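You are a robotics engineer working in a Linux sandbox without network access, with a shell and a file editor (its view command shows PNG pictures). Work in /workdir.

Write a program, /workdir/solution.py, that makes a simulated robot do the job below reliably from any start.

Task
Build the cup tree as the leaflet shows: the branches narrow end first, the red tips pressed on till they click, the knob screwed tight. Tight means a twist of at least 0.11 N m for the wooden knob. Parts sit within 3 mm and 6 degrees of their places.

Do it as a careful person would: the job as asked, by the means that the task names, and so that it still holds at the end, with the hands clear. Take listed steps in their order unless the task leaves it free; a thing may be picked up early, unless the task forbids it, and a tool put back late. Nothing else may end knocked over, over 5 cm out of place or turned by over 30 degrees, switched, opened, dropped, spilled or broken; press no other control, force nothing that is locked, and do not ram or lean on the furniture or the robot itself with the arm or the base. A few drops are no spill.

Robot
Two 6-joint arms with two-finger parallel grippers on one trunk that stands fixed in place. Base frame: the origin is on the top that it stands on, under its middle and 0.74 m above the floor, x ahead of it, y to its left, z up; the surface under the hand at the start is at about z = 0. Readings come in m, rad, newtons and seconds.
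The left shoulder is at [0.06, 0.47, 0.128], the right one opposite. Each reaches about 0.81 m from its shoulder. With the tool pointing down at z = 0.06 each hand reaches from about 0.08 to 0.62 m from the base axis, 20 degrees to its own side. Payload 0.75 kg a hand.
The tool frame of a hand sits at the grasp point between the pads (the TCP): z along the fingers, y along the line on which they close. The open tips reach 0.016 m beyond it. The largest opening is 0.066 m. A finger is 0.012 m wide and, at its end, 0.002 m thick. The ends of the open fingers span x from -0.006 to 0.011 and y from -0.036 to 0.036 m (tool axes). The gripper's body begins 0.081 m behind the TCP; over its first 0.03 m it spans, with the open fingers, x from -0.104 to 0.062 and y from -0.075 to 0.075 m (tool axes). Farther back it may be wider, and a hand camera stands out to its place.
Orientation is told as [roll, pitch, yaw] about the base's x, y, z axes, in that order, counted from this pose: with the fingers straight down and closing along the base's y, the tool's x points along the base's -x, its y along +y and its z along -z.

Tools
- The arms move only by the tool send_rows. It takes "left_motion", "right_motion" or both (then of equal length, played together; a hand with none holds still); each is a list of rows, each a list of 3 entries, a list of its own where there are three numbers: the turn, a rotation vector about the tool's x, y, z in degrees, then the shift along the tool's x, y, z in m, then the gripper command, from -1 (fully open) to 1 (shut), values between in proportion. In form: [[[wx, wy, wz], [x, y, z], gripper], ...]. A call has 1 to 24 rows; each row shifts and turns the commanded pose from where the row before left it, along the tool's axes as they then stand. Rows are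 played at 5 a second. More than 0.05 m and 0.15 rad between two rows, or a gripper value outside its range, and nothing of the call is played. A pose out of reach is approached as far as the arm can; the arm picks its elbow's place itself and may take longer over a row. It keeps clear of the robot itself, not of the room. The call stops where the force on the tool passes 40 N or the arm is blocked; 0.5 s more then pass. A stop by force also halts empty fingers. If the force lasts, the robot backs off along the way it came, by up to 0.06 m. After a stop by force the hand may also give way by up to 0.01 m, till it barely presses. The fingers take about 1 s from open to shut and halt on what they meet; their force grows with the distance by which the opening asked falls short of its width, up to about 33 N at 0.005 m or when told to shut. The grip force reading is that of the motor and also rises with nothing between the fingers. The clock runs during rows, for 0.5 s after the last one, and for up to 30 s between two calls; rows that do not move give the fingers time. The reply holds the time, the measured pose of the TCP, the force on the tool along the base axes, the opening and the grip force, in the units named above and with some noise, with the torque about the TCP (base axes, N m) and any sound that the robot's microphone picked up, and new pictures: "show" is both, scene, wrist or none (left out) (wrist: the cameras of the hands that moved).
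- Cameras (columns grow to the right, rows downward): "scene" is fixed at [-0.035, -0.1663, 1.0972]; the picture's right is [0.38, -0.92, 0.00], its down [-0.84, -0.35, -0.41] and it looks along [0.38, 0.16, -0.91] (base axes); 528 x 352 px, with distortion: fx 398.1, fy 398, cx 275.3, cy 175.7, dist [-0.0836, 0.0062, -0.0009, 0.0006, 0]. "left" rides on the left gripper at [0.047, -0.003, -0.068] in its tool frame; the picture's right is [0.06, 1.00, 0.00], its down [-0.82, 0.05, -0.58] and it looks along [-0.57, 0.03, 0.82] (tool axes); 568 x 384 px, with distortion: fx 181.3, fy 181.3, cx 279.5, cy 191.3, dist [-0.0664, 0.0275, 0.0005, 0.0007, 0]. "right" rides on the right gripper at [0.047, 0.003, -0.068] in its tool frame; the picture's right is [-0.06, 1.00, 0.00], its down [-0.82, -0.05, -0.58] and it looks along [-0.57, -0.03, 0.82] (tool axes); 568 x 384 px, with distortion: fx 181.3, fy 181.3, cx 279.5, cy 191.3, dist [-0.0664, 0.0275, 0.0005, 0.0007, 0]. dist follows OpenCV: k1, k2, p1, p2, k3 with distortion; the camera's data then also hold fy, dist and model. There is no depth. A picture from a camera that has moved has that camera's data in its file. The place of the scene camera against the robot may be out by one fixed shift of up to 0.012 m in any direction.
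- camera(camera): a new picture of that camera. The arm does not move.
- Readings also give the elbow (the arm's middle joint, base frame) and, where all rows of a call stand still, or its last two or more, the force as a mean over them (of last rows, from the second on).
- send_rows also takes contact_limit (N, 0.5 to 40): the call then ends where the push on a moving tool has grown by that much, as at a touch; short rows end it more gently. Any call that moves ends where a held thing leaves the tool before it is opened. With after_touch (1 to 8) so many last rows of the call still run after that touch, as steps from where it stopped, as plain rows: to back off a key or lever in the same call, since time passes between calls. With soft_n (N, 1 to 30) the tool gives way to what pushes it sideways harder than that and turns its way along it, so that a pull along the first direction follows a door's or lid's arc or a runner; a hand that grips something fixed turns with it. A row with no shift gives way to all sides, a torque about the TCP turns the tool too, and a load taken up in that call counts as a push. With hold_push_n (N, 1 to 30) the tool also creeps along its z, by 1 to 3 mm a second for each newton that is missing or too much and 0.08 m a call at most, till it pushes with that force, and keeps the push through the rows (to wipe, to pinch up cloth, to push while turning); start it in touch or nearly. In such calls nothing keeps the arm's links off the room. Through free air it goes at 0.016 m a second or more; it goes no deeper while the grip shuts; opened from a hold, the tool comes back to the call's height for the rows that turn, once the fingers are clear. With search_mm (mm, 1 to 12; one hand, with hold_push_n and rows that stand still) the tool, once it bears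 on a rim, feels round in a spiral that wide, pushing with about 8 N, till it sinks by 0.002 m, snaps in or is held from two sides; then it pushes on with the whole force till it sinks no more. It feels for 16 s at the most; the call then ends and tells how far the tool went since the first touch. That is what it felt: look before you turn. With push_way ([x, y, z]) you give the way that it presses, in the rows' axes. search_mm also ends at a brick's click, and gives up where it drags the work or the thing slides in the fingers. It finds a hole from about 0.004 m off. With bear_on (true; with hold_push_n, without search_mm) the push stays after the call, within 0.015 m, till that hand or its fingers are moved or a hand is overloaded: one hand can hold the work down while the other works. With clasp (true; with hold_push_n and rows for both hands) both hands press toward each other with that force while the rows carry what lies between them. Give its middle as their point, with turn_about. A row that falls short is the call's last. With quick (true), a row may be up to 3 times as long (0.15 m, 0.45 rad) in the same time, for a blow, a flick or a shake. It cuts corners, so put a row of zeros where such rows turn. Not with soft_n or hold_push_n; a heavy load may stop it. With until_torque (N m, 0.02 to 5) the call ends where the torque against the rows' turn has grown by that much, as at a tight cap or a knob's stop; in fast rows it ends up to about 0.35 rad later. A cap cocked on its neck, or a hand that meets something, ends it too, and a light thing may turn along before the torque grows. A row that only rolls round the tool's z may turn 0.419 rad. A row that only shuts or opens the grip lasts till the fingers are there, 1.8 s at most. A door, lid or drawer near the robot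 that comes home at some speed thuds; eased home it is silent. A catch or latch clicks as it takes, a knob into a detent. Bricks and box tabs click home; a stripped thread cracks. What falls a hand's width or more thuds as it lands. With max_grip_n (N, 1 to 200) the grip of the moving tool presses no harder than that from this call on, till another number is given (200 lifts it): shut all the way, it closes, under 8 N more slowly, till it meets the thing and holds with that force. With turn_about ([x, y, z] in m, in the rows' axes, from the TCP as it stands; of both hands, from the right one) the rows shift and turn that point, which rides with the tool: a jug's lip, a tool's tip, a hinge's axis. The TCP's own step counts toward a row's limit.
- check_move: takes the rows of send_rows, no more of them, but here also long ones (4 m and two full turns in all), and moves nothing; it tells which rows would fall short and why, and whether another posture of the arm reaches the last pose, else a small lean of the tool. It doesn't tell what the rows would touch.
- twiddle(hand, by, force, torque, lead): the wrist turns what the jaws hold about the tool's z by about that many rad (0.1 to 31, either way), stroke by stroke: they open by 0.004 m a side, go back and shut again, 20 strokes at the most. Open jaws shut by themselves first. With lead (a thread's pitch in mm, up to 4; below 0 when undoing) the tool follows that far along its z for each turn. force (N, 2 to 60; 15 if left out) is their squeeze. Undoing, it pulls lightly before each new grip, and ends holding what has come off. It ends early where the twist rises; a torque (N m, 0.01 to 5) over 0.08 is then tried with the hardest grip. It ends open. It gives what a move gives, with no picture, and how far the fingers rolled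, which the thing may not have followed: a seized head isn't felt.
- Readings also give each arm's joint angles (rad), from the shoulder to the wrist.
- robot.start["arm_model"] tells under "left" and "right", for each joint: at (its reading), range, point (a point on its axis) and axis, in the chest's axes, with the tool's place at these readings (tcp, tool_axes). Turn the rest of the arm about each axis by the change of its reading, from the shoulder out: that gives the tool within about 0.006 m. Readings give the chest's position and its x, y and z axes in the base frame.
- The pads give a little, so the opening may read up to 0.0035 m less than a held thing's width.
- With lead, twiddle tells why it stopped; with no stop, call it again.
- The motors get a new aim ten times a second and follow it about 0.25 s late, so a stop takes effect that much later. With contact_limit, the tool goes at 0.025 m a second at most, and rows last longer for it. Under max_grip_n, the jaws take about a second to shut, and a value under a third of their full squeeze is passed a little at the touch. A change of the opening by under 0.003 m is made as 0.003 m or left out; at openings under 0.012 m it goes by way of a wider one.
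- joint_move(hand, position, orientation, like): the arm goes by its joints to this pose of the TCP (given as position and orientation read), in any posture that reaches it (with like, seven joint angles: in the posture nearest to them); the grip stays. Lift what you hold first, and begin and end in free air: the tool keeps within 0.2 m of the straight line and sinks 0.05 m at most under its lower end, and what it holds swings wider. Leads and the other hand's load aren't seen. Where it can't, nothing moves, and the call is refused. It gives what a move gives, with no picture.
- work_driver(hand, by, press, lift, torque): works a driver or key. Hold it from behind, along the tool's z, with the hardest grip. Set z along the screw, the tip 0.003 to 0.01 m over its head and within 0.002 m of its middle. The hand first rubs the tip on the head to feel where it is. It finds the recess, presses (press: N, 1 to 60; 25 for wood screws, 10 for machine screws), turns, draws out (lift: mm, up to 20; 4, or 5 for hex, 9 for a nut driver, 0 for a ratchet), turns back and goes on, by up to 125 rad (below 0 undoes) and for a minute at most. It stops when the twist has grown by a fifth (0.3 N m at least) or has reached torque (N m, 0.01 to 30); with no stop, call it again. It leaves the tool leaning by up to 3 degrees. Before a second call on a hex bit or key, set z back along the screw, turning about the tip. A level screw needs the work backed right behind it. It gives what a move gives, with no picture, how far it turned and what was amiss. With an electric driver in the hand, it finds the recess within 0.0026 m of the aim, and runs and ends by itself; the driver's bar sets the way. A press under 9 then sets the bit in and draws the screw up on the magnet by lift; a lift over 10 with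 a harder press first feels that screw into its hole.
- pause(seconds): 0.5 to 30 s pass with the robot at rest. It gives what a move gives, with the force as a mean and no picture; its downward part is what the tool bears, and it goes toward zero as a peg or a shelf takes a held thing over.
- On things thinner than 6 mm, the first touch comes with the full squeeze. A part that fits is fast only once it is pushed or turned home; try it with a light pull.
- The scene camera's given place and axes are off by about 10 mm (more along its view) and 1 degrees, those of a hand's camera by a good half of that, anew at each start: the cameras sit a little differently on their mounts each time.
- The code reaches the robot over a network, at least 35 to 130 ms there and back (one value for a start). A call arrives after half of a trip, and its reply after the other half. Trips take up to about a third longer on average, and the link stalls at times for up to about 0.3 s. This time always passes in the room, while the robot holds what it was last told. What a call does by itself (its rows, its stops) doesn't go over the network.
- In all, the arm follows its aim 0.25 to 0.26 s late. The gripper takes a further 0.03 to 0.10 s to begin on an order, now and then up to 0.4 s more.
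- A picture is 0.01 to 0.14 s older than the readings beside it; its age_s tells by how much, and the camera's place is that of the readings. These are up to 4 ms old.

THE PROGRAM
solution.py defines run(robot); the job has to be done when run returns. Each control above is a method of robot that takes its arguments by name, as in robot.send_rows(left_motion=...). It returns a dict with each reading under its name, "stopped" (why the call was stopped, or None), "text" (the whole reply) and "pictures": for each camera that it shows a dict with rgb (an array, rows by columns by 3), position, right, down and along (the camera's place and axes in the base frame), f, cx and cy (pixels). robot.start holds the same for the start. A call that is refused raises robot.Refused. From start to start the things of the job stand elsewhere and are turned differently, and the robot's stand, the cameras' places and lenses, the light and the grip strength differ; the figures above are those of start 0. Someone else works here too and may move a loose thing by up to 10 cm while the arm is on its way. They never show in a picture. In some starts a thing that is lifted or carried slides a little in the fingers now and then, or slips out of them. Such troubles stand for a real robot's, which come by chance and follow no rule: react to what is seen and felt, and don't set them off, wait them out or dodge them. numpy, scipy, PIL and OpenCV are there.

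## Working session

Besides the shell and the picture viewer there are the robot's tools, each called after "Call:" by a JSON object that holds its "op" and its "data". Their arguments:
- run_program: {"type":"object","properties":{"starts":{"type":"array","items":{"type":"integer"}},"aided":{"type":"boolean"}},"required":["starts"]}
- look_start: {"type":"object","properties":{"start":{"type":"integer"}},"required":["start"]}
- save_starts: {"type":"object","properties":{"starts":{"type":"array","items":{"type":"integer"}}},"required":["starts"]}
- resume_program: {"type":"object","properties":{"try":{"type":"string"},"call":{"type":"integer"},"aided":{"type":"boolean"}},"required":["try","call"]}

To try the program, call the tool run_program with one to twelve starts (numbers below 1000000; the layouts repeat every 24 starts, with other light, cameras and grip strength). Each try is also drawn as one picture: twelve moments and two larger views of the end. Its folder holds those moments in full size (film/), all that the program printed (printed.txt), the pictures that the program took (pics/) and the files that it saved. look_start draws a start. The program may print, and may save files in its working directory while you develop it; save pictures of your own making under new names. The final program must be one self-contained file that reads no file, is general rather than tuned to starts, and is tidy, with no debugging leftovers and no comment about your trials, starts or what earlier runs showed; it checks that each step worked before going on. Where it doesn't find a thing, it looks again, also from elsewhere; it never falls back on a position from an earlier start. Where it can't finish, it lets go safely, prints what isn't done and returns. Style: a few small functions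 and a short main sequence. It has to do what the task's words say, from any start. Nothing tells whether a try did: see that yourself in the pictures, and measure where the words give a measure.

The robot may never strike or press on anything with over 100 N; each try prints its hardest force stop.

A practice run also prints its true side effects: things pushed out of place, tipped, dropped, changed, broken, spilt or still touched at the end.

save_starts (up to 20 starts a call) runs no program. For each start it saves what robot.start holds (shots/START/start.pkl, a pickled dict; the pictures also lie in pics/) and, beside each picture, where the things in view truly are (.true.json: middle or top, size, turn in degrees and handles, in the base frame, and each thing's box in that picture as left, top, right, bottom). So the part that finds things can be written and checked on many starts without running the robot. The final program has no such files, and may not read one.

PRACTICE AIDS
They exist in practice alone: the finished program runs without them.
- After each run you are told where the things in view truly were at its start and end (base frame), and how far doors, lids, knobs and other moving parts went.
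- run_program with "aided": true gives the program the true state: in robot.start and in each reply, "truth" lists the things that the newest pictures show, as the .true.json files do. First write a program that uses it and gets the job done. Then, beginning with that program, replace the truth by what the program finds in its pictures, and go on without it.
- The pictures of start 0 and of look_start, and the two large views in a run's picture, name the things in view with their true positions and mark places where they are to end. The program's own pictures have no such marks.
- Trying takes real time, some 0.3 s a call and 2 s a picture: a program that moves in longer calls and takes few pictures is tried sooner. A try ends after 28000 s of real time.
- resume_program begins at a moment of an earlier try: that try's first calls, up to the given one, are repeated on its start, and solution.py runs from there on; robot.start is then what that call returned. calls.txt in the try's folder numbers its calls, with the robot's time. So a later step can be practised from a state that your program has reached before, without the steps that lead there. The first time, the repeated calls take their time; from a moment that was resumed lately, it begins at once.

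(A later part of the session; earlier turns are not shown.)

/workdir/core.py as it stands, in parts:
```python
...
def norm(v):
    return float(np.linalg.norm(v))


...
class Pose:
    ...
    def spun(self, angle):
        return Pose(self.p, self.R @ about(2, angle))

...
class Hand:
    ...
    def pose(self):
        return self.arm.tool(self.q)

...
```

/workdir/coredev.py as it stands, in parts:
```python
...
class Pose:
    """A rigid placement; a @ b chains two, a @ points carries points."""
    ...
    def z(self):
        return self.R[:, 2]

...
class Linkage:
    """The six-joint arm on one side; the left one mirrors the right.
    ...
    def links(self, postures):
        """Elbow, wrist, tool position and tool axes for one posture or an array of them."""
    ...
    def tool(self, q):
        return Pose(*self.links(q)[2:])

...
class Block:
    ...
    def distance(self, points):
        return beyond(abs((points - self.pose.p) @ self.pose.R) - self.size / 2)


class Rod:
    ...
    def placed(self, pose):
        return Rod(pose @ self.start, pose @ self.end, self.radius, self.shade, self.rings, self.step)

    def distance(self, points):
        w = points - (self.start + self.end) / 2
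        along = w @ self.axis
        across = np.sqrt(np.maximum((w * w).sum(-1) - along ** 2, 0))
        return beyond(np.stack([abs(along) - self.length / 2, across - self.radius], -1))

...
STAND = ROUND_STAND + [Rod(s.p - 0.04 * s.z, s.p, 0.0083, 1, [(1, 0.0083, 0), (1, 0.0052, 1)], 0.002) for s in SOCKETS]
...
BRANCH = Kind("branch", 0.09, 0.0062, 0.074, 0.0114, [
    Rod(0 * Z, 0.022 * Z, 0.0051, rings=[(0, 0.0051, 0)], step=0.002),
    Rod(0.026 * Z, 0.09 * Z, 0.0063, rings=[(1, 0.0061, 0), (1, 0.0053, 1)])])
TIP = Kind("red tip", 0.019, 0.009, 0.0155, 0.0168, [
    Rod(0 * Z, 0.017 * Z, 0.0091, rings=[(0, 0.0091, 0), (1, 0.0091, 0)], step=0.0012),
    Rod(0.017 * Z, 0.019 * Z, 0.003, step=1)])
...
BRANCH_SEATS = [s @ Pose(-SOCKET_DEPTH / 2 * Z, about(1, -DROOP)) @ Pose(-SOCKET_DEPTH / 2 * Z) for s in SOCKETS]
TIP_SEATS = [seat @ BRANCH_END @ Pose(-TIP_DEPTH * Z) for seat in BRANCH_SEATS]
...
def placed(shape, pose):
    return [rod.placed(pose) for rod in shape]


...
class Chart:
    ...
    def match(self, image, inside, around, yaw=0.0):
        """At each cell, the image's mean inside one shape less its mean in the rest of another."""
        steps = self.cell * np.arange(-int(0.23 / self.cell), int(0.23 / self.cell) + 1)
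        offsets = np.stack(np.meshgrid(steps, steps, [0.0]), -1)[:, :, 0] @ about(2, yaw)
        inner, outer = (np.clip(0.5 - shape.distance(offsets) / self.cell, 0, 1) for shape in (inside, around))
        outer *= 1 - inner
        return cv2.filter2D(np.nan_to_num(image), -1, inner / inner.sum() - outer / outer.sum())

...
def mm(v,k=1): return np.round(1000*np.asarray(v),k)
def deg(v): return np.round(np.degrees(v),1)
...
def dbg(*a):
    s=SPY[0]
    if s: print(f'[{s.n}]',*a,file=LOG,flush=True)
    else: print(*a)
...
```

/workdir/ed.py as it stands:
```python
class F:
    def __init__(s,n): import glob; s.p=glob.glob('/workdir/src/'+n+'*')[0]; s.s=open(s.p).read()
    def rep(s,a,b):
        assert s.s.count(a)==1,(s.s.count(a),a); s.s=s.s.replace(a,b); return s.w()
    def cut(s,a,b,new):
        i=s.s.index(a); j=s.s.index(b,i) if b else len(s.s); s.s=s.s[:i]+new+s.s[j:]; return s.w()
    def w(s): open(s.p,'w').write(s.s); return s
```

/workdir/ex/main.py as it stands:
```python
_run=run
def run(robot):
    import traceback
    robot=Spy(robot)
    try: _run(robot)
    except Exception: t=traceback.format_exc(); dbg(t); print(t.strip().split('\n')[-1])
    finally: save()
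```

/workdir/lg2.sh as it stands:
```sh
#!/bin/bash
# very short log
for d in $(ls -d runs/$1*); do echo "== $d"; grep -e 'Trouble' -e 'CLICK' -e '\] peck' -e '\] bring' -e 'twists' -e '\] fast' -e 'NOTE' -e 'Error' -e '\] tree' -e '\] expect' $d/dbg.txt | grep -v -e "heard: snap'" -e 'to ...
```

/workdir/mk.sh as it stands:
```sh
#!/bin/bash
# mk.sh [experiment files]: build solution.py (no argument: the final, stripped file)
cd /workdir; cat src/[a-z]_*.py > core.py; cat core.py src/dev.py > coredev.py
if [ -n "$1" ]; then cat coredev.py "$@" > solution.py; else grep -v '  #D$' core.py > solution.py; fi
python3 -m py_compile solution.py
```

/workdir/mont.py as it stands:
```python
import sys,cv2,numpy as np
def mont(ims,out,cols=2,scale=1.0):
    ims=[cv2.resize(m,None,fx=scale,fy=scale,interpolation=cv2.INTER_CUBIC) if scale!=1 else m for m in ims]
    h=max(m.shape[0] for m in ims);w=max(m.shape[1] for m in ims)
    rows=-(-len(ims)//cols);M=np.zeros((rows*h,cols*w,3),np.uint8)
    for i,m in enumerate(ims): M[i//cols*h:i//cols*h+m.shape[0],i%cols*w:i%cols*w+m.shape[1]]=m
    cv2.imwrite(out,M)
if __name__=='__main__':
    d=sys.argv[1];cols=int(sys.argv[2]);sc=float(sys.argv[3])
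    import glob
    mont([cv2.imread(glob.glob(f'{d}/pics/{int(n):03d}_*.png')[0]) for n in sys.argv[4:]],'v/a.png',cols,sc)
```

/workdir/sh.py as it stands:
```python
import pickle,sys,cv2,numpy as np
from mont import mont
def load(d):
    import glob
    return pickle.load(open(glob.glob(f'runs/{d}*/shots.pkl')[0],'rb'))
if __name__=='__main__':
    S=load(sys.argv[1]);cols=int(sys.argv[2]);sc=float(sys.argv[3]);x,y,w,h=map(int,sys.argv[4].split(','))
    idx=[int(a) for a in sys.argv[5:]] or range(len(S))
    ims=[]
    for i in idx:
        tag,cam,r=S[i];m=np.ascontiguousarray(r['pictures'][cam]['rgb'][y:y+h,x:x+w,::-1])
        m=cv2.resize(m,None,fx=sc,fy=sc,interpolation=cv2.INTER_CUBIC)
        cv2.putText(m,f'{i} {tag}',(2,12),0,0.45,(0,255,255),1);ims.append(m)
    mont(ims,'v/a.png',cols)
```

```bash
cd /workdir; cp solution.py good_dev_040.py; ./lg2.sh 040 100 | sed -e 's/\[[0-9]*\] //g' | cut -c1-1500
```

```text
== runs/040_start102
peck [-2. 0.3 -22. ] | expect [299.4 47.8 0. ] -63.9 | peck [-0.9 0.8 -22.2] | peck [-0.2 0. 0. ] | peck [-1.8 0.6 -20.6] | peck [-1.6 0. -21.3] | peck [-0.2 -1.3 -10.2] | CLICK 2 15 | expect [300.6 52. 0. ] 147.1 | peck [3.1 -4.2 -9.7] | CLICK 0 40 | peck [-0.8 0.1 -11.2] | CLICK 3 40 | expect [299.4 58.1 0. ] -32.0 | bring right 20.0 | peck [-0.3 -0.3 -10.7] | CLICK 1 30 | bring right 20.0 | peck [-0.9 0.2 -3. ] | fast True [0.1 -0.2 -0.1] 4.3 | twists [0. 0.08 0.25 0.19 0.21 0.15 0.18 0.21 0.26 0.31 0.43] 1.54 | tree [0.58, 0.48, 0.48, 0.58] | 
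== runs/040_start103
peck [-0.4 0.1 -20.9] | peck [-0.6 0.3 -21. ] | peck [1.7 -3.7 -20.8] | expect [378. 179.8 0. ] 158.5 | peck [-1. 1. -20.8] | peck [2.4 -3.9 1.8] | peck [1.9 -3.1 1.5] | peck [2.6 -2.2 -9.6] | CLICK 0 35 | peck [-1.6 1.5 -0.6] | peck [-1.2 0.6 -11.6] | CLICK 3 35 | expect [377.6 181.1 0. ] -6.0 | bring left 35.0 | peck [0.1 -2.8 -10.5] | CLICK 2 30 | bring right 20.0 | peck [0. 1.5 -10.4] | CLICK 1 25 | bring right 35.0 | peck [0.6 0.7 -3.4] | fast True [-0.3 0.2 0.2] 4.6 | twists [0. 0.09 0.11 0.12 0.12 0.19 0.11 0.13 0.23 0.33 0.25 0.45 0.31] 0.96 | tree [0.63, 0.57, 0.53, 0.57] | 
== runs/040_start104
peck [-0.7 -0.1 -21.1] | peck [-1.5 -1. -20. ] | peck [-0.9 -3.9 -18.8] | expect [228. 153.7 0. ] 127.0 | peck [-0.3 -0.4 -20.5] | peck [1. -1.3 -10.5] | CLICK 0 30 | peck [1.6 0.8 -11.5] | CLICK 3 25 | expect [225.3 157.9 0. ] -22.7 | expect [227.6 156.2 0. ] -23.2 | peck [-1.5 -2.6 0.7] | peck [-0.5 -0.3 -10.5] | CLICK 2 35 | bring right 20.0 | peck [-0.3 0.8 -10.5] | CLICK 1 25 | bring left 35.0 | peck [0.3 0.2 -2.9] | fast True [0.1 -0.2 0. ] 4.0 | twists [0. -0.04 0.14 0.21 0.31 0.44] 1.25 | tree [0.61, 0.58, 0.58, 0.59] | 
== runs/040_start105
peck [-1.7 -0.2 -21.7] | peck [-0.8 -1. -20.9] | peck [0.3 3.8 -21.2] | expect [266.7 152.2 0. ] -45.6 | peck [-2.1 -1.1 -21.7] | peck [-0. -1.2 -10.6] | CLICK 2 20 | peck [-0.6 -0.7 -10.7] | CLICK 1 25 | Trouble: the red tip cannot be brought to its place as it is held | tree [0.68, 0.52, 0.61, 0.76] | expect [259.8 155.3 0. ] 150.1 | expect [264.7 157.3 0. ] 149.6 | peck [2.7 -2.3 -4. ] | peck [1.1 -0.3 -10.1] | CLICK 0 30 | bring right 20.0 | peck [0.8 0.3 -10.8] | CLICK 3 30 | peck [-0.4 -0.6 -3.3] | fast True [0.3 0.2 0.6] 4.8 | twists [0. -0.05 0.14 0.14 0.15 0.13 0.16 0.22 0.33 0.36] 1.45 | tree [0.61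, 0.59, 0.58, 0.5] | 
== runs/040_start106
peck [-1.4 0. -21.8] | peck [-1.2 0.6 -20.9] | peck [-2.5 -0. -21.6] | expect [343.8 136.6 0. ] -123.1 | peck [-0.9 1.6 -22. ] | peck [-0.3 -0.2 -10.6] | CLICK 2 30 | Trouble: the red tip cannot be brought to its place as it is held | tree [0.69, 0.68, 0.53, 0.71] | peck [-1.2 0.6 -10.6] | CLICK 3 15 | expect [338.6 136.1 0. ] 70.9 | peck [-0.9 0.1 -10.7] | CLICK 0 30 | peck [-0.3 0.8 -10.3] | CLICK 1 25 | bring left 20.0 | peck [0.1 -0.4 -1.9] | fast True [0.3 -0.1 -0.1] 4.6 | twists [0. -0.03 0.15 0.16 0.26 0.33 0.29] 1.24 | tree [0.54, 0.53, 0.53, 0.61] | 
== runs/040_start107
peck [-0.7 -0.7 -21.5] | peck [-0.6 -0.5 -21.3] | peck [-1.9 4.1 -20.2] | expect [193.5 113.2 0. ] -53.4 | peck [-3.2 0.4 -19.7] | peck [-0.4 -1.2 -10.4] | CLICK 2 35 | peck [0.2 -1.1 -11.4] | CLICK 1 35 | expect [193.5 114. 0. ] 142.1 | NOTE send_rows ['the left forearm leant on something, up to 7 N'] | NOTE send_rows ['the left forearm leant on something, up to 6 N'] | peck [-0.1 -2.8 -10.7] | bring right 20.0 | peck [0.6 4. -9.4] | CLICK 3 30 | bring right 20.0 | Trouble: the knob is not where it was | tree [0.61, 0.6, 0.57, 0.55] | bring left 20.0 | peck [1.1 0.2 -2.2] | fast True [-0.4 -0.2 -0.3] 3.9 | twists [0. 0.13 0.1 0.22 0.21 0.14 0.1 0.11 0.29 0.4 ] -0.0 | tree [0.58, 0.5, 0.54, 0.5] | 
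```

```bash
cd /workdir && grep -n -B8 -A14 'leant' runs/040_start107/dbg.txt | cut -c1-200 | head -70; cat runs/040_start107/printed.txt | head
```

```text
187-[284] yaws [0.  0.  0.  2.2 2.3 2.3 2.3 2.3 2.3 2.3 4.5 2.3 4.6 4.6 4.6 4.6 2.3 1.8 2.3 2.3 2.3 2.3 0.  0. ]
188-[287] stand 0.66 371 [-0.5  1.3  0.3] [-0.2  0.2  0.8]
189-[292] lifted [-0.8  2.1  7.2] 12.0 [ -3.2   5.8 -15.8] 0.0213 angle -165.0 shift [0. 0. 0.] [1.21 0.07 1.57 0.02 1.54 1.4 ]
190-[297] expect [193.5 114.    0. ] 142.1
191-[298] locate 0.59 [192.8 114.4   0. ] 143.3
192-[298] handy {0: 2.31, 3: 2.31}
193-[303] see red tip 0.82 66 [ 1.8  2.3 -1.5]
194-[305] see red tip 0.82 66 [-0.2 -0.5 -1. ]
195:[307]    NOTE send_rows ['the left forearm leant on something, up to 7 N']
196-[307] grip 0.0168 spin 30.0 1.82
197:[308]    NOTE send_rows ['the left forearm leant on something, up to 6 N']
198-[310] hold 0.73 0.81 0.8 1 [ 4.6  0.3 21.6] [-0.4  0.   0.4] 18.5
199-[313] hold 0.73 0.78 0.75 2 [ 4.5  0.4 21.7] [0.  0.1 0.1] 19.8
200-[313] stand 0.7 296 [1.1 0.5 0.4] [-0.1 -0.2 -0.4]
201-[313] branch 0 0.78 75 foot [ 0.1 -0.6 -2.2] end [-0.  -0.6 87.8]
202-[316] hold 0.74 0.77 0.74 3 [ 4.8  0.4 21.4] [ 0.3  0.  -0.2] 21.3
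203-[316] stand 0.69 272 [-0.8  0.7  0.2] [-0.2 -0.2  0.2]
204-[316] branch 0 0.78 125 foot [ 0.1 -0.7 -2.5] end [-0.3 -0.7 87.5]
205-[316] spot [0. 0. 0.]
206-[320] crept [0.5 0.3 2.9]
207-[321]   feed 2.0 1.7 [ 0.4 -0.3 -1.7] [ 0.3 -1.5  1.1]
208-[322]   feed 4.0 2.8 [-0.1  0.4 -2.8] [-0.1  1.6  0.4]
209-[323]   feed 6.0 5.3 [-0.1  0.  -5.3] [ 1.3  2.1 -0.2]
210-[324]   feed 8.0 7.2 [-0.3  0.8 -7.2] [1.8 2.2 0.1]
211-[325]   feed 10.0 9.1 [ 0.   0.6 -9.1] [ 0.7  0.7 -0.7]
Trouble: the knob is not where it was
The cup tree is built.
```

```bash
cd /workdir && cat > d2.py <<'E'
import pickle,sys,glob,numpy as np
from coredev import *
d=glob.glob(f'runs/{sys.argv[1]}*')[0]
M=pickle.load(open(d+'/moves.pkl','rb')); 
T={int(l.split()[0]):float(l.split()[1]) for l in open(d+'/calls.txt') if l[0].isdigit()}
a,b=T[int(sys.argv[2])],T[int(sys.argv[3])]
for s,t,aim,q,f,ok,k in M:
    L=Linkage(s)
    if a-.1<=t<=b+.1 or (len(sys.argv)>4 and not ok): e,w,p,R=L.links(q); print(round(t,1),s[0],'tcp',mm(p,0),'lag',mm(L.tool(aim).p-p,0),'z',np.round(R[:,2],2),'el',mm(e,0),'wr',mm(w,0),np.round(f[:3],0),ok,k)
E
python3 d2.py 040_start107 303 310 1; python3 - <<'E'
from sh import load
S=load('040_start107')
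print([(i,t) for i,(t,c,r) in enumerate(S) if 295<int(t[1:])<315])
E
ls runs/040_start107/film
```

```text
374.1 l tcp [130. 201. 159.] lag [0. 0. 0.] z [ 0.28 -0.34 -0.9 ] el [ 54. 556. 421.] wr [ 74. 269. 338.] [0. 3. 0.] False {'touching': True}
479.6 l tcp [259.  -3.  76.] lag [ 0.  2. -5.] z [ 0.27  0.2  -0.94] el [125. 241. 320.] wr [205. -43. 264.] [ 1. -4.  3.] True {}
480.9 l tcp [259.  -1.  45.] lag [ 2.  4. -7.] z [ 0.27  0.2  -0.94] el [127. 237. 314.] wr [206. -41. 233.] [ 0. -2.  4.] True {}
482.1 l tcp [259.  -2.  18.] lag [ 1.  3. -6.] z [ 0.27  0.21 -0.94] el [128. 230. 305.] wr [205. -43. 206.] [ 2. -2.  4.] True {}
483.3 l tcp [258.  -3.  17.] lag [ 2.  4. -6.] z [ 0.27  0.2  -0.94] el [127. 230. 305.] wr [203. -42. 205.] [  3. -11.   6.] True {}
484.6 l tcp [257.   2.  30.] lag [ 3. -1. 12.] z [ 0.27  0.23 -0.94] el [126. 232. 308.] wr [203. -44. 216.] [ 1. -3. -6.] True {}
486.0 l tcp [258.   1.  70.] lag [ 2. -0. 12.] z [ 0.27  0.23 -0.93] el [125. 237. 316.] wr [204. -46. 256.] [ 1. -1. -6.] True {}
[(56, '#298'), (57, '#303'), (58, '#305'), (59, '#310'), (60, '#313')]
00_0s.png
01_49s.png
02_91s.png
03_134s.png
04_188s.png
05_264s.png
06_409s.png
07_562s.png
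08_731s.png
09_857s.png
10_1004s.png
11_1171s.png
```

```bash
cd /workdir && cat > d3.py <<'E'
import pickle,sys,glob,numpy as np
from coredev import *
d='runs/040_start107'
M=pickle.load(open(d+'/moves.pkl','rb')); SE=pickle.load(open(d+'/seen.pkl','rb'))
e=[x for x in SE if x['i']==60][0]
L=Linkage('left'); L.offsets=e['offsets']; L.bias=Pose(*e['bias']); st=Pose(*e['stand'])
print(mm(L.offsets),mm(st.p),deg(st.yaw))
rods={'stud':STAND[3].placed(st),'post':STAND[2].placed(st)}
for k in range(4): rods['br%d'%k]=BRANCH.shape[1].placed(st@BRANCH_SEATS[k])
for k in (1,2): rods['tip%d'%k]=TIP.shape[0].placed(st@TIP_SEATS[k])
for s,t,aim,q,f,ok,k in M:
    if 479<t<486.5:
        el,w,p,R=L.links(q); ts=np.linspace(0,1,41); P=el+(w-el)*ts[:,None]
        print(t,{n:(int(1000*r.distance(P).min()),round(ts[r.distance(P).argmin()],2)) for n,r in rods.items() if r.distance(P).min()<.08})
E
python3 d3.py; python3 - <<'E'
import cv2,glob
from mont import mont
f=sorted(glob.glob('runs/040_start107/film/*.png'))
mont([cv2.imread(f[i]) for i in (0,5,6,7)],'v/a.png',2)
E
```

```text
[  0.2  -0.7  -7.2 -19.1 -26.7 -60.3] [192.8 114.4   0. ] 143.3
479.6 {}
480.9 {'stud': (69, np.float64(0.52)), 'post': (76, np.float64(0.55)), 'br1': (65, np.float64(0.7)), 'tip1': (60, np.float64(0.7))}
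482.1 {'stud': (54, np.float64(0.52)), 'post': (60, np.float64(0.55)), 'br1': (47, np.float64(0.68)), 'tip1': (44, np.float64(0.68))}
483.3 {'stud': (55, np.float64(0.52)), 'post': (60, np.float64(0.55)), 'br1': (46, np.float64(0.68)), 'tip1': (42, np.float64(0.68))}
484.6 {'stud': (60, np.float64(0.52)), 'post': (66, np.float64(0.55)), 'br1': (52, np.float64(0.68)), 'tip1': (48, np.float64(0.68))}
486.0 {'br1': (78, np.float64(0.68)), 'tip1': (73, np.float64(0.7))}
```

View /workdir/v/a.png

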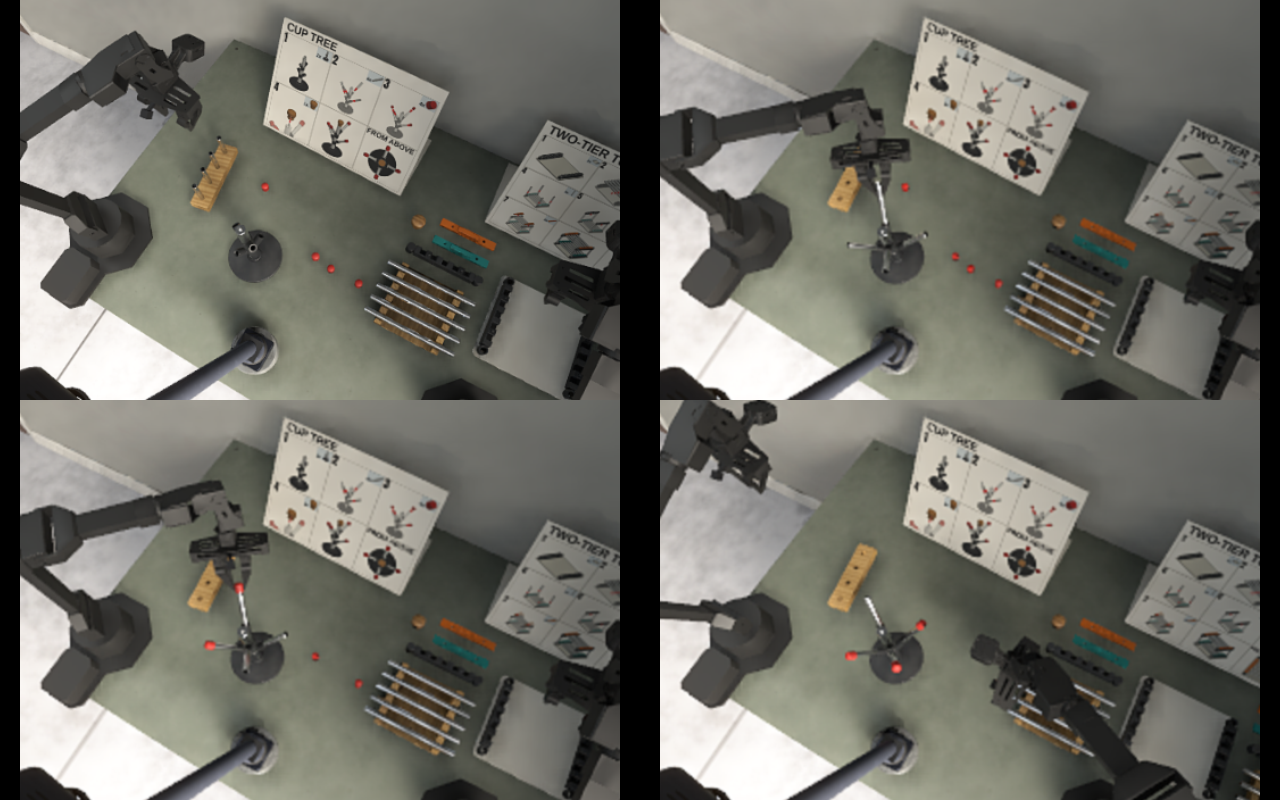

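```bash
cd /workdir && for s in 105 106; do grep -B7 'cannot be brought' runs/040_start$s/dbg.txt | cut -c1-160; done;  grep -B12 -A30 'knob is not where' runs/040_start107/dbg.txt | grep -v -e colour -e feed| cut -c1-200; grep -h -e '\] stroke' runs/040*/dbg.txt | grep -c False;  grep -h -e '\] stroke' runs/040*/dbg.txt | grep -c True
```

```text
[314] tip 1 0.83 66 [-0.5 -0.7 -1.1]
[314] colour [1.]
[314] handy {3: 1.84}
[318] see red tip 0.84 66 [-0.4 -0.5 -1.4]
[320] see red tip 0.84 66 [-0.  -1.2 -1.4]
[327] grip 0.0163 spin 240.0 2.32
[330] hold 0.64 0.79 0.79 1 [ 7.2  0.4 21.1] [-0.   0.2  0.1] 20.2
[330] Trouble: the red tip cannot be brought to its place as it is held
[237] tip 2 0.79 66 [ 0.5 -2.2 -1.5]
[237] colour [1.]
[237] handy {0: 2.25, 3: 2.31}
[242] see red tip 0.81 66 [ 0.5 -2.5 -2.1]
[244] see red tip 0.81 66 [ 0.7 -0.3 -3.3]
[247] grip 0.0168 spin 290.0 2.54
[250] hold 0.69 0.82 0.82 1 [ 7.9  0.3 23.3] [ 0.1 -0.  -0.1] 19.2
[250] Trouble: the red tip cannot be brought to its place as it is held
[438] bring right 20.0
[443] see knob 0.72 90 [-0.8 -0.6  1. ]
[445] see knob 0.7 94 [0.5 0.7 1.9]
[448] grip 0.0325 spin 40.0 3.04
[451] hold 0.65 0.68 0.68 1 [12.7 -0.  30.6] [ 0.   0.  -0.1] 19.9
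[453] hold 0.7 0.7 0.69 2 [12.7 -0.  30.4] [-0.  -0.  -0.1] 19.8
[470] see knob 0.14 84 [19.2 11.9  0.3]
[470] Trouble: the knob is not where it was
[497] locate 0.63 [192.1 114.2   0. ] 142.9
[497] tree [0.61, 0.6, 0.57, 0.55]
[497] branches [0.3, 0.3, 0.27, 0.23]
[497] found [('kno', 0.171, -0.087)] [[0.51, 0.09], [0.55, -0.57]]
[497] bring left 20.0
[502] see knob 0.64 92 [1.7 0.6 0.2]
[504] see knob 0.67 98 [0.7 0.  0.5]
[510] grip 0.0325 spin 230.0 2.88
[513] hold 0.59 0.61 0.62 1 [11.8  0.1 31.5] [-0.1 -0.   0.5] 20.4
[515] hold 0.6 0.62 0.63 2 [11.8  0.  32.1] [ 0.2 -0.  -0. ] 19.6
[534] see knob 0.72 79 [-0.7  0.4  1.7]
[537] see knob 0.68 84 [-0.4  1.   0.9]
[540] grip 0.0322 spin 290.0 3.05
[543] hold 0.54 0.57 0.57 1 [-0.3  0.1 36.6] [-0.  -0.1  0. ] 0.2
[545] hold 0.62 0.63 0.58 2 [ 0.1  0.  36.4] [ 0.3 -0.  -0.2] 0.3
[545] stand 0.66 310 [ 0.6 -0.1 -0.1] [ 0.  -0.3  0.3]
[547] hold 0.64 0.64 0.61 3 [ 0.1  0.  36.5] [ 0.1  0.  -0. ] 0.4
[547] stand 0.66 302 [-0.2 -0.  -0.1] [-0.  -0.3  0.1]
[547] spot [0. 0. 0.]
[551] crept [0.2 0.7 2.2]
5
85
```

```bash
cd /workdir && cat > d4.py <<'E'
import pickle,sys,glob,re,numpy as np
from coredev import *
for d in sorted(glob.glob(f'runs/{sys.argv[1]}*')):
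    M=pickle.load(open(d+'/moves.pkl','rb')); L=Linkage('left')
    T={int(l.split()[0]):float(l.split()[1]) for l in open(d+'/calls.txt') if l[0].isdigit()}
    out=[]
    for l in open(d+'/dbg.txt'):
        m=re.match(r'\[(\d+)\] peck (.*)',l)
        if m:
            mv=min(M,key=lambda x:abs(x[1]-T[int(m[1])])); out.append(f"{np.degrees(np.arccos(-L.tool(mv[3]).z[2])):.0f}:"+re.sub(r'\s+',' ',m[2]))
    print(d,*out)
E
python3 d4.py 040; python3 d4.py 035; grep -n "spun(way.spin)" runs/03[0-5]*/solution.py | grep "part.pose" | grep -v settle | cut -c1-200 | head
```

```text
runs/040_start102 26:[ -2. 0.3 -22. ] 32:[ -0.9 0.8 -22.2] 21:[-0.2 0. 0. ] 21:[ -1.8 0.6 -20.6] 31:[ -1.6 0. -21.3] 26:[ -0.2 -1.3 -10.2] 41:[ 3.1 -4.2 -9.7] 60:[ -0.8 0.1 -11.2] 58:[ -0.3 -0.3 -10.7] 3:[-0.9 0.2 -3. ]
runs/040_start103 26:[ -0.4 0.1 -20.9] 24:[ -0.6 0.3 -21. ] 22:[ 1.7 -3.7 -20.8] 25:[ -1. 1. -20.8] 24:[ 2.4 -3.9 1.8] 25:[ 1.9 -3.1 1.5] 25:[ 2.6 -2.2 -9.6] 31:[-1.6 1.5 -0.6] 31:[ -1.2 0.6 -11.6] 29:[ 0.1 -2.8 -10.5] 39:[ 0. 1.5 -10.4] 2:[ 0.6 0.7 -3.4]
runs/040_start104 26:[ -0.7 -0.1 -21.1] 23:[ -1.5 -1. -20. ] 21:[ -0.9 -3.9 -18.8] 27:[ -0.3 -0.4 -20.5] 27:[ 1. -1.3 -10.5] 31:[ 1.6 0.8 -11.5] 36:[-1.5 -2.6 0.7] 35:[ -0.5 -0.3 -10.5] 50:[ -0.3 0.8 -10.5] 3:[ 0.3 0.2 -2.9]
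runs/040_start105 25:[ -1.7 -0.2 -21.7] 24:[ -0.8 -1. -20.9] 26:[ 0.3 3.8 -21.2] 23:[ -2.1 -1.1 -21.7] 29:[ -0. -1.2 -10.6] 36:[ -0.6 -0.7 -10.7] 69:[ 2.7 -2.3 -4. ] 69:[ 1.1 -0.3 -10.1] 46:[ 0.8 0.3 -10.8] 2:[-0.4 -0.6 -3.3]
runs/040_start106 23:[ -1.4 0. -21.8] 23:[ -1.2 0.6 -20.9] 27:[ -2.5 -0. -21.6] 34:[ -0.9 1.6 -22. ] 29:[ -0.3 -0.2 -10.6] 29:[ -1.2 0.6 -10.6] 29:[ -0.9 0.1 -10.7] 28:[ -0.3 0.8 -10.3] 1:[ 0.1 -0.4 -1.9]
runs/040_start107 22:[ -0.7 -0.7 -21.5] 31:[ -0.6 -0.5 -21.3] 25:[ -1.9 4.1 -20.2] 25:[ -3.2 0.4 -19.7] 26:[ -0.4 -1.2 -10.4] 28:[ 0.2 -1.1 -11.4] 26:[ -0.1 -2.8 -10.7] 62:[ 0.6 4. -9.4] 2:[ 1.1 0.2 -2.2]
runs/035_start1 27:[ -1.9 -0.3 -21.2] 29:[ -0.6 -1.3 -21. ] 22:[ 0.2 -0.3 -20.7] 24:[ -0.6 -0.5 -21.2] 29:[ 1.3 -0.9 -10.2] 30:[ -0.5 0.3 -12.2] 29:[-1. -2.5 -8.9] 61:[ 1.5 1.7 -10.4] 13:[ 0.2 -0.5 3.3] 13:[ 0.2 -0.4 3.2]
runs/035_start14 25:[ -1.8 0.7 -20.8] 26:[ -1.6 -3.6 -20.1]
runs/035_start16 22:[ -0.9 0.2 -21. ] 33:[ -0.4 0.7 -21.3] 19:[ -1.5 -0.7 -20.9] 24:[ -1.9 -0.1 -21. ] 28:[ -0.4 1.1 -10.2] 35:[ -1.1 0.7 -11.2] 25:[-0.6 -1.7 -2.2] 25:[ 0.4 -1.1 -10.8] 30:[-1. -1.4 -0.8] 30:[-0.4 -1.3 -0.9] 30:[-0.8 -2.2 -1. ] 30:[ 0.2 -1.7 -3.2] 30:[ -0.5 -1.1 -12.6] 4:[-0.1 -0.2 -2.9]
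runs/035_start18 25:[ -0.4 0.1 -21.5] 27:[ -0.9 0.1 -22.5] 24:[ -1.2 0. -21.2] 25:[ -1.1 0.5 -20.5] 31:[ 1.2 -2.6 -10.1] 26:[ -0.4 -0.4 -12.6] 30:[ 0.5 -0. -10.5] 28:[ -1.3 0.4 -10.2] 2:[-0.2 -0.7 -2.6]
runs/030_start0/solution.py:1249:    above = place.spun(way.spin) @ part.pose.inv + 0.005 * Z
runs/030_start3/solution.py:1249:    above = place.spun(way.spin) @ part.pose.inv + 0.005 * Z
runs/031_start13/solution.py:1259:    above = place.spun(way.spin) @ part.pose.inv + 0.005 * Z
runs/031_start3/solution.py:1259:    above = place.spun(way.spin) @ part.pose.inv + 0.005 * Z
runs/032_start0/solution.py:1259:    above = place.spun(way.spin) @ part.pose.inv + 0.005 * Z
runs/032_start13/solution.py:1259:    above = place.spun(way.spin) @ part.pose.inv + 0.005 * Z
runs/033_start0/solution.py:1259:    above = place.spun(way.spin) @ part.pose.inv + 0.005 * Z
runs/033_start13/solution.py:1259:    above = place.spun(way.spin) @ part.pose.inv + 0.005 * Z
runs/034_start13/solution.py:1259:    above = place.spun(way.spin) @ part.pose.inv + 0.005 * Z
runs/034_start7/solution.py:1259:    above = place.spun(way.spin) @ part.pose.inv + 0.005 * Z
```

```bash
cd /workdir && python3 - <<'E'
import glob,re,numpy as np
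for f in sorted(glob.glob('runs/0[2-4]*/dbg.txt')):
    prev=None
    for l in open(f):
        if '] grip' in l: prev=None
        m=re.match(r'\[(\d+)\] hold ([\d.]+) ([\d.]+) ([\d.]+) (\d+) \[([^\]]*)\] \[[^\]]*\] (\S+)',l)
        if m:
            p=np.array(m[6].split(),float)
            if prev is not None and (m[5]=='1' or np.linalg.norm(p-prev)>2.5): print(f.split('/')[1],l.strip()[:90],'prev',prev)
            prev=p
E
grep -l "slip" runs/*/dbg.txt runs/*/printed.txt | head
```

```text
027_start4 [280] hold 0.66 0.79 0.8 1 [33.1 -1.7 72.6] [-0.   0.2  0. ] 24.8 prev [29.1 -0.2 75.4]
032_start13 [184] hold 0.56 0.8 0.8 1 [38.1  0.5 70.6] [-0.  -0.1 -0. ] 28.9 prev [31.9 -0.6 74.1]
035_start1 [515] hold 0.42 0.58 0.58 1 [-4.2  0.2 35.7] [ 0.2 -0.  -0. ] -13.8 prev [ 0.1 -0.2 36.1]
039_start14 [507] hold 0.5 0.6 0.44 2 [ 9.1  0.1 29.8] [-1.1 -0.1  1.3] 18.0 prev [10.6 -0.3 27.7]
039_start14 [523] hold 0.25 0.59 0.58 1 [-2.1  0.2 28.5] [0.2 0.7 0.4] -7.8 prev [ 9.   0.2 30.3]
039_start14 [551] hold 0.44 0.66 0.67 1 [-6.6 -0.1 25.7] [0.  0.1 0. ] -13.8 prev [-2.1  0.2 28.5]
039_start14 [785] hold 0.65 0.85 0.84 1 [11.4  0.3 24.2] [ 0.  -0.  -0.1] 23.1 prev [ 9.   0.2 18.9]
040_start102 [469] hold 0.72 0.82 0.83 1 [ 8.6 -0.2 20.5] [-0.  0.  0.] 24.3 prev [ 7.4 -0.1 21.3]
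```

```bash
cd /workdir && python3 - <<'E'
from ed import F
F('h_').rep("    part.pose = hand.pose.inv @ part.pose\n","    part.pose = hand.pose.inv @ part.pose.spun(way.spin)\n")
F('f_').rep("for t in (0, 0.2, 0.4, 0.6, 0.8)]","for t in np.arange(0, 0.95, 0.1)]").rep("[0.048] * len(links)","[0.053] * len(links)")
E
./mk.sh ex/main.py
```

```text
(no output)
```

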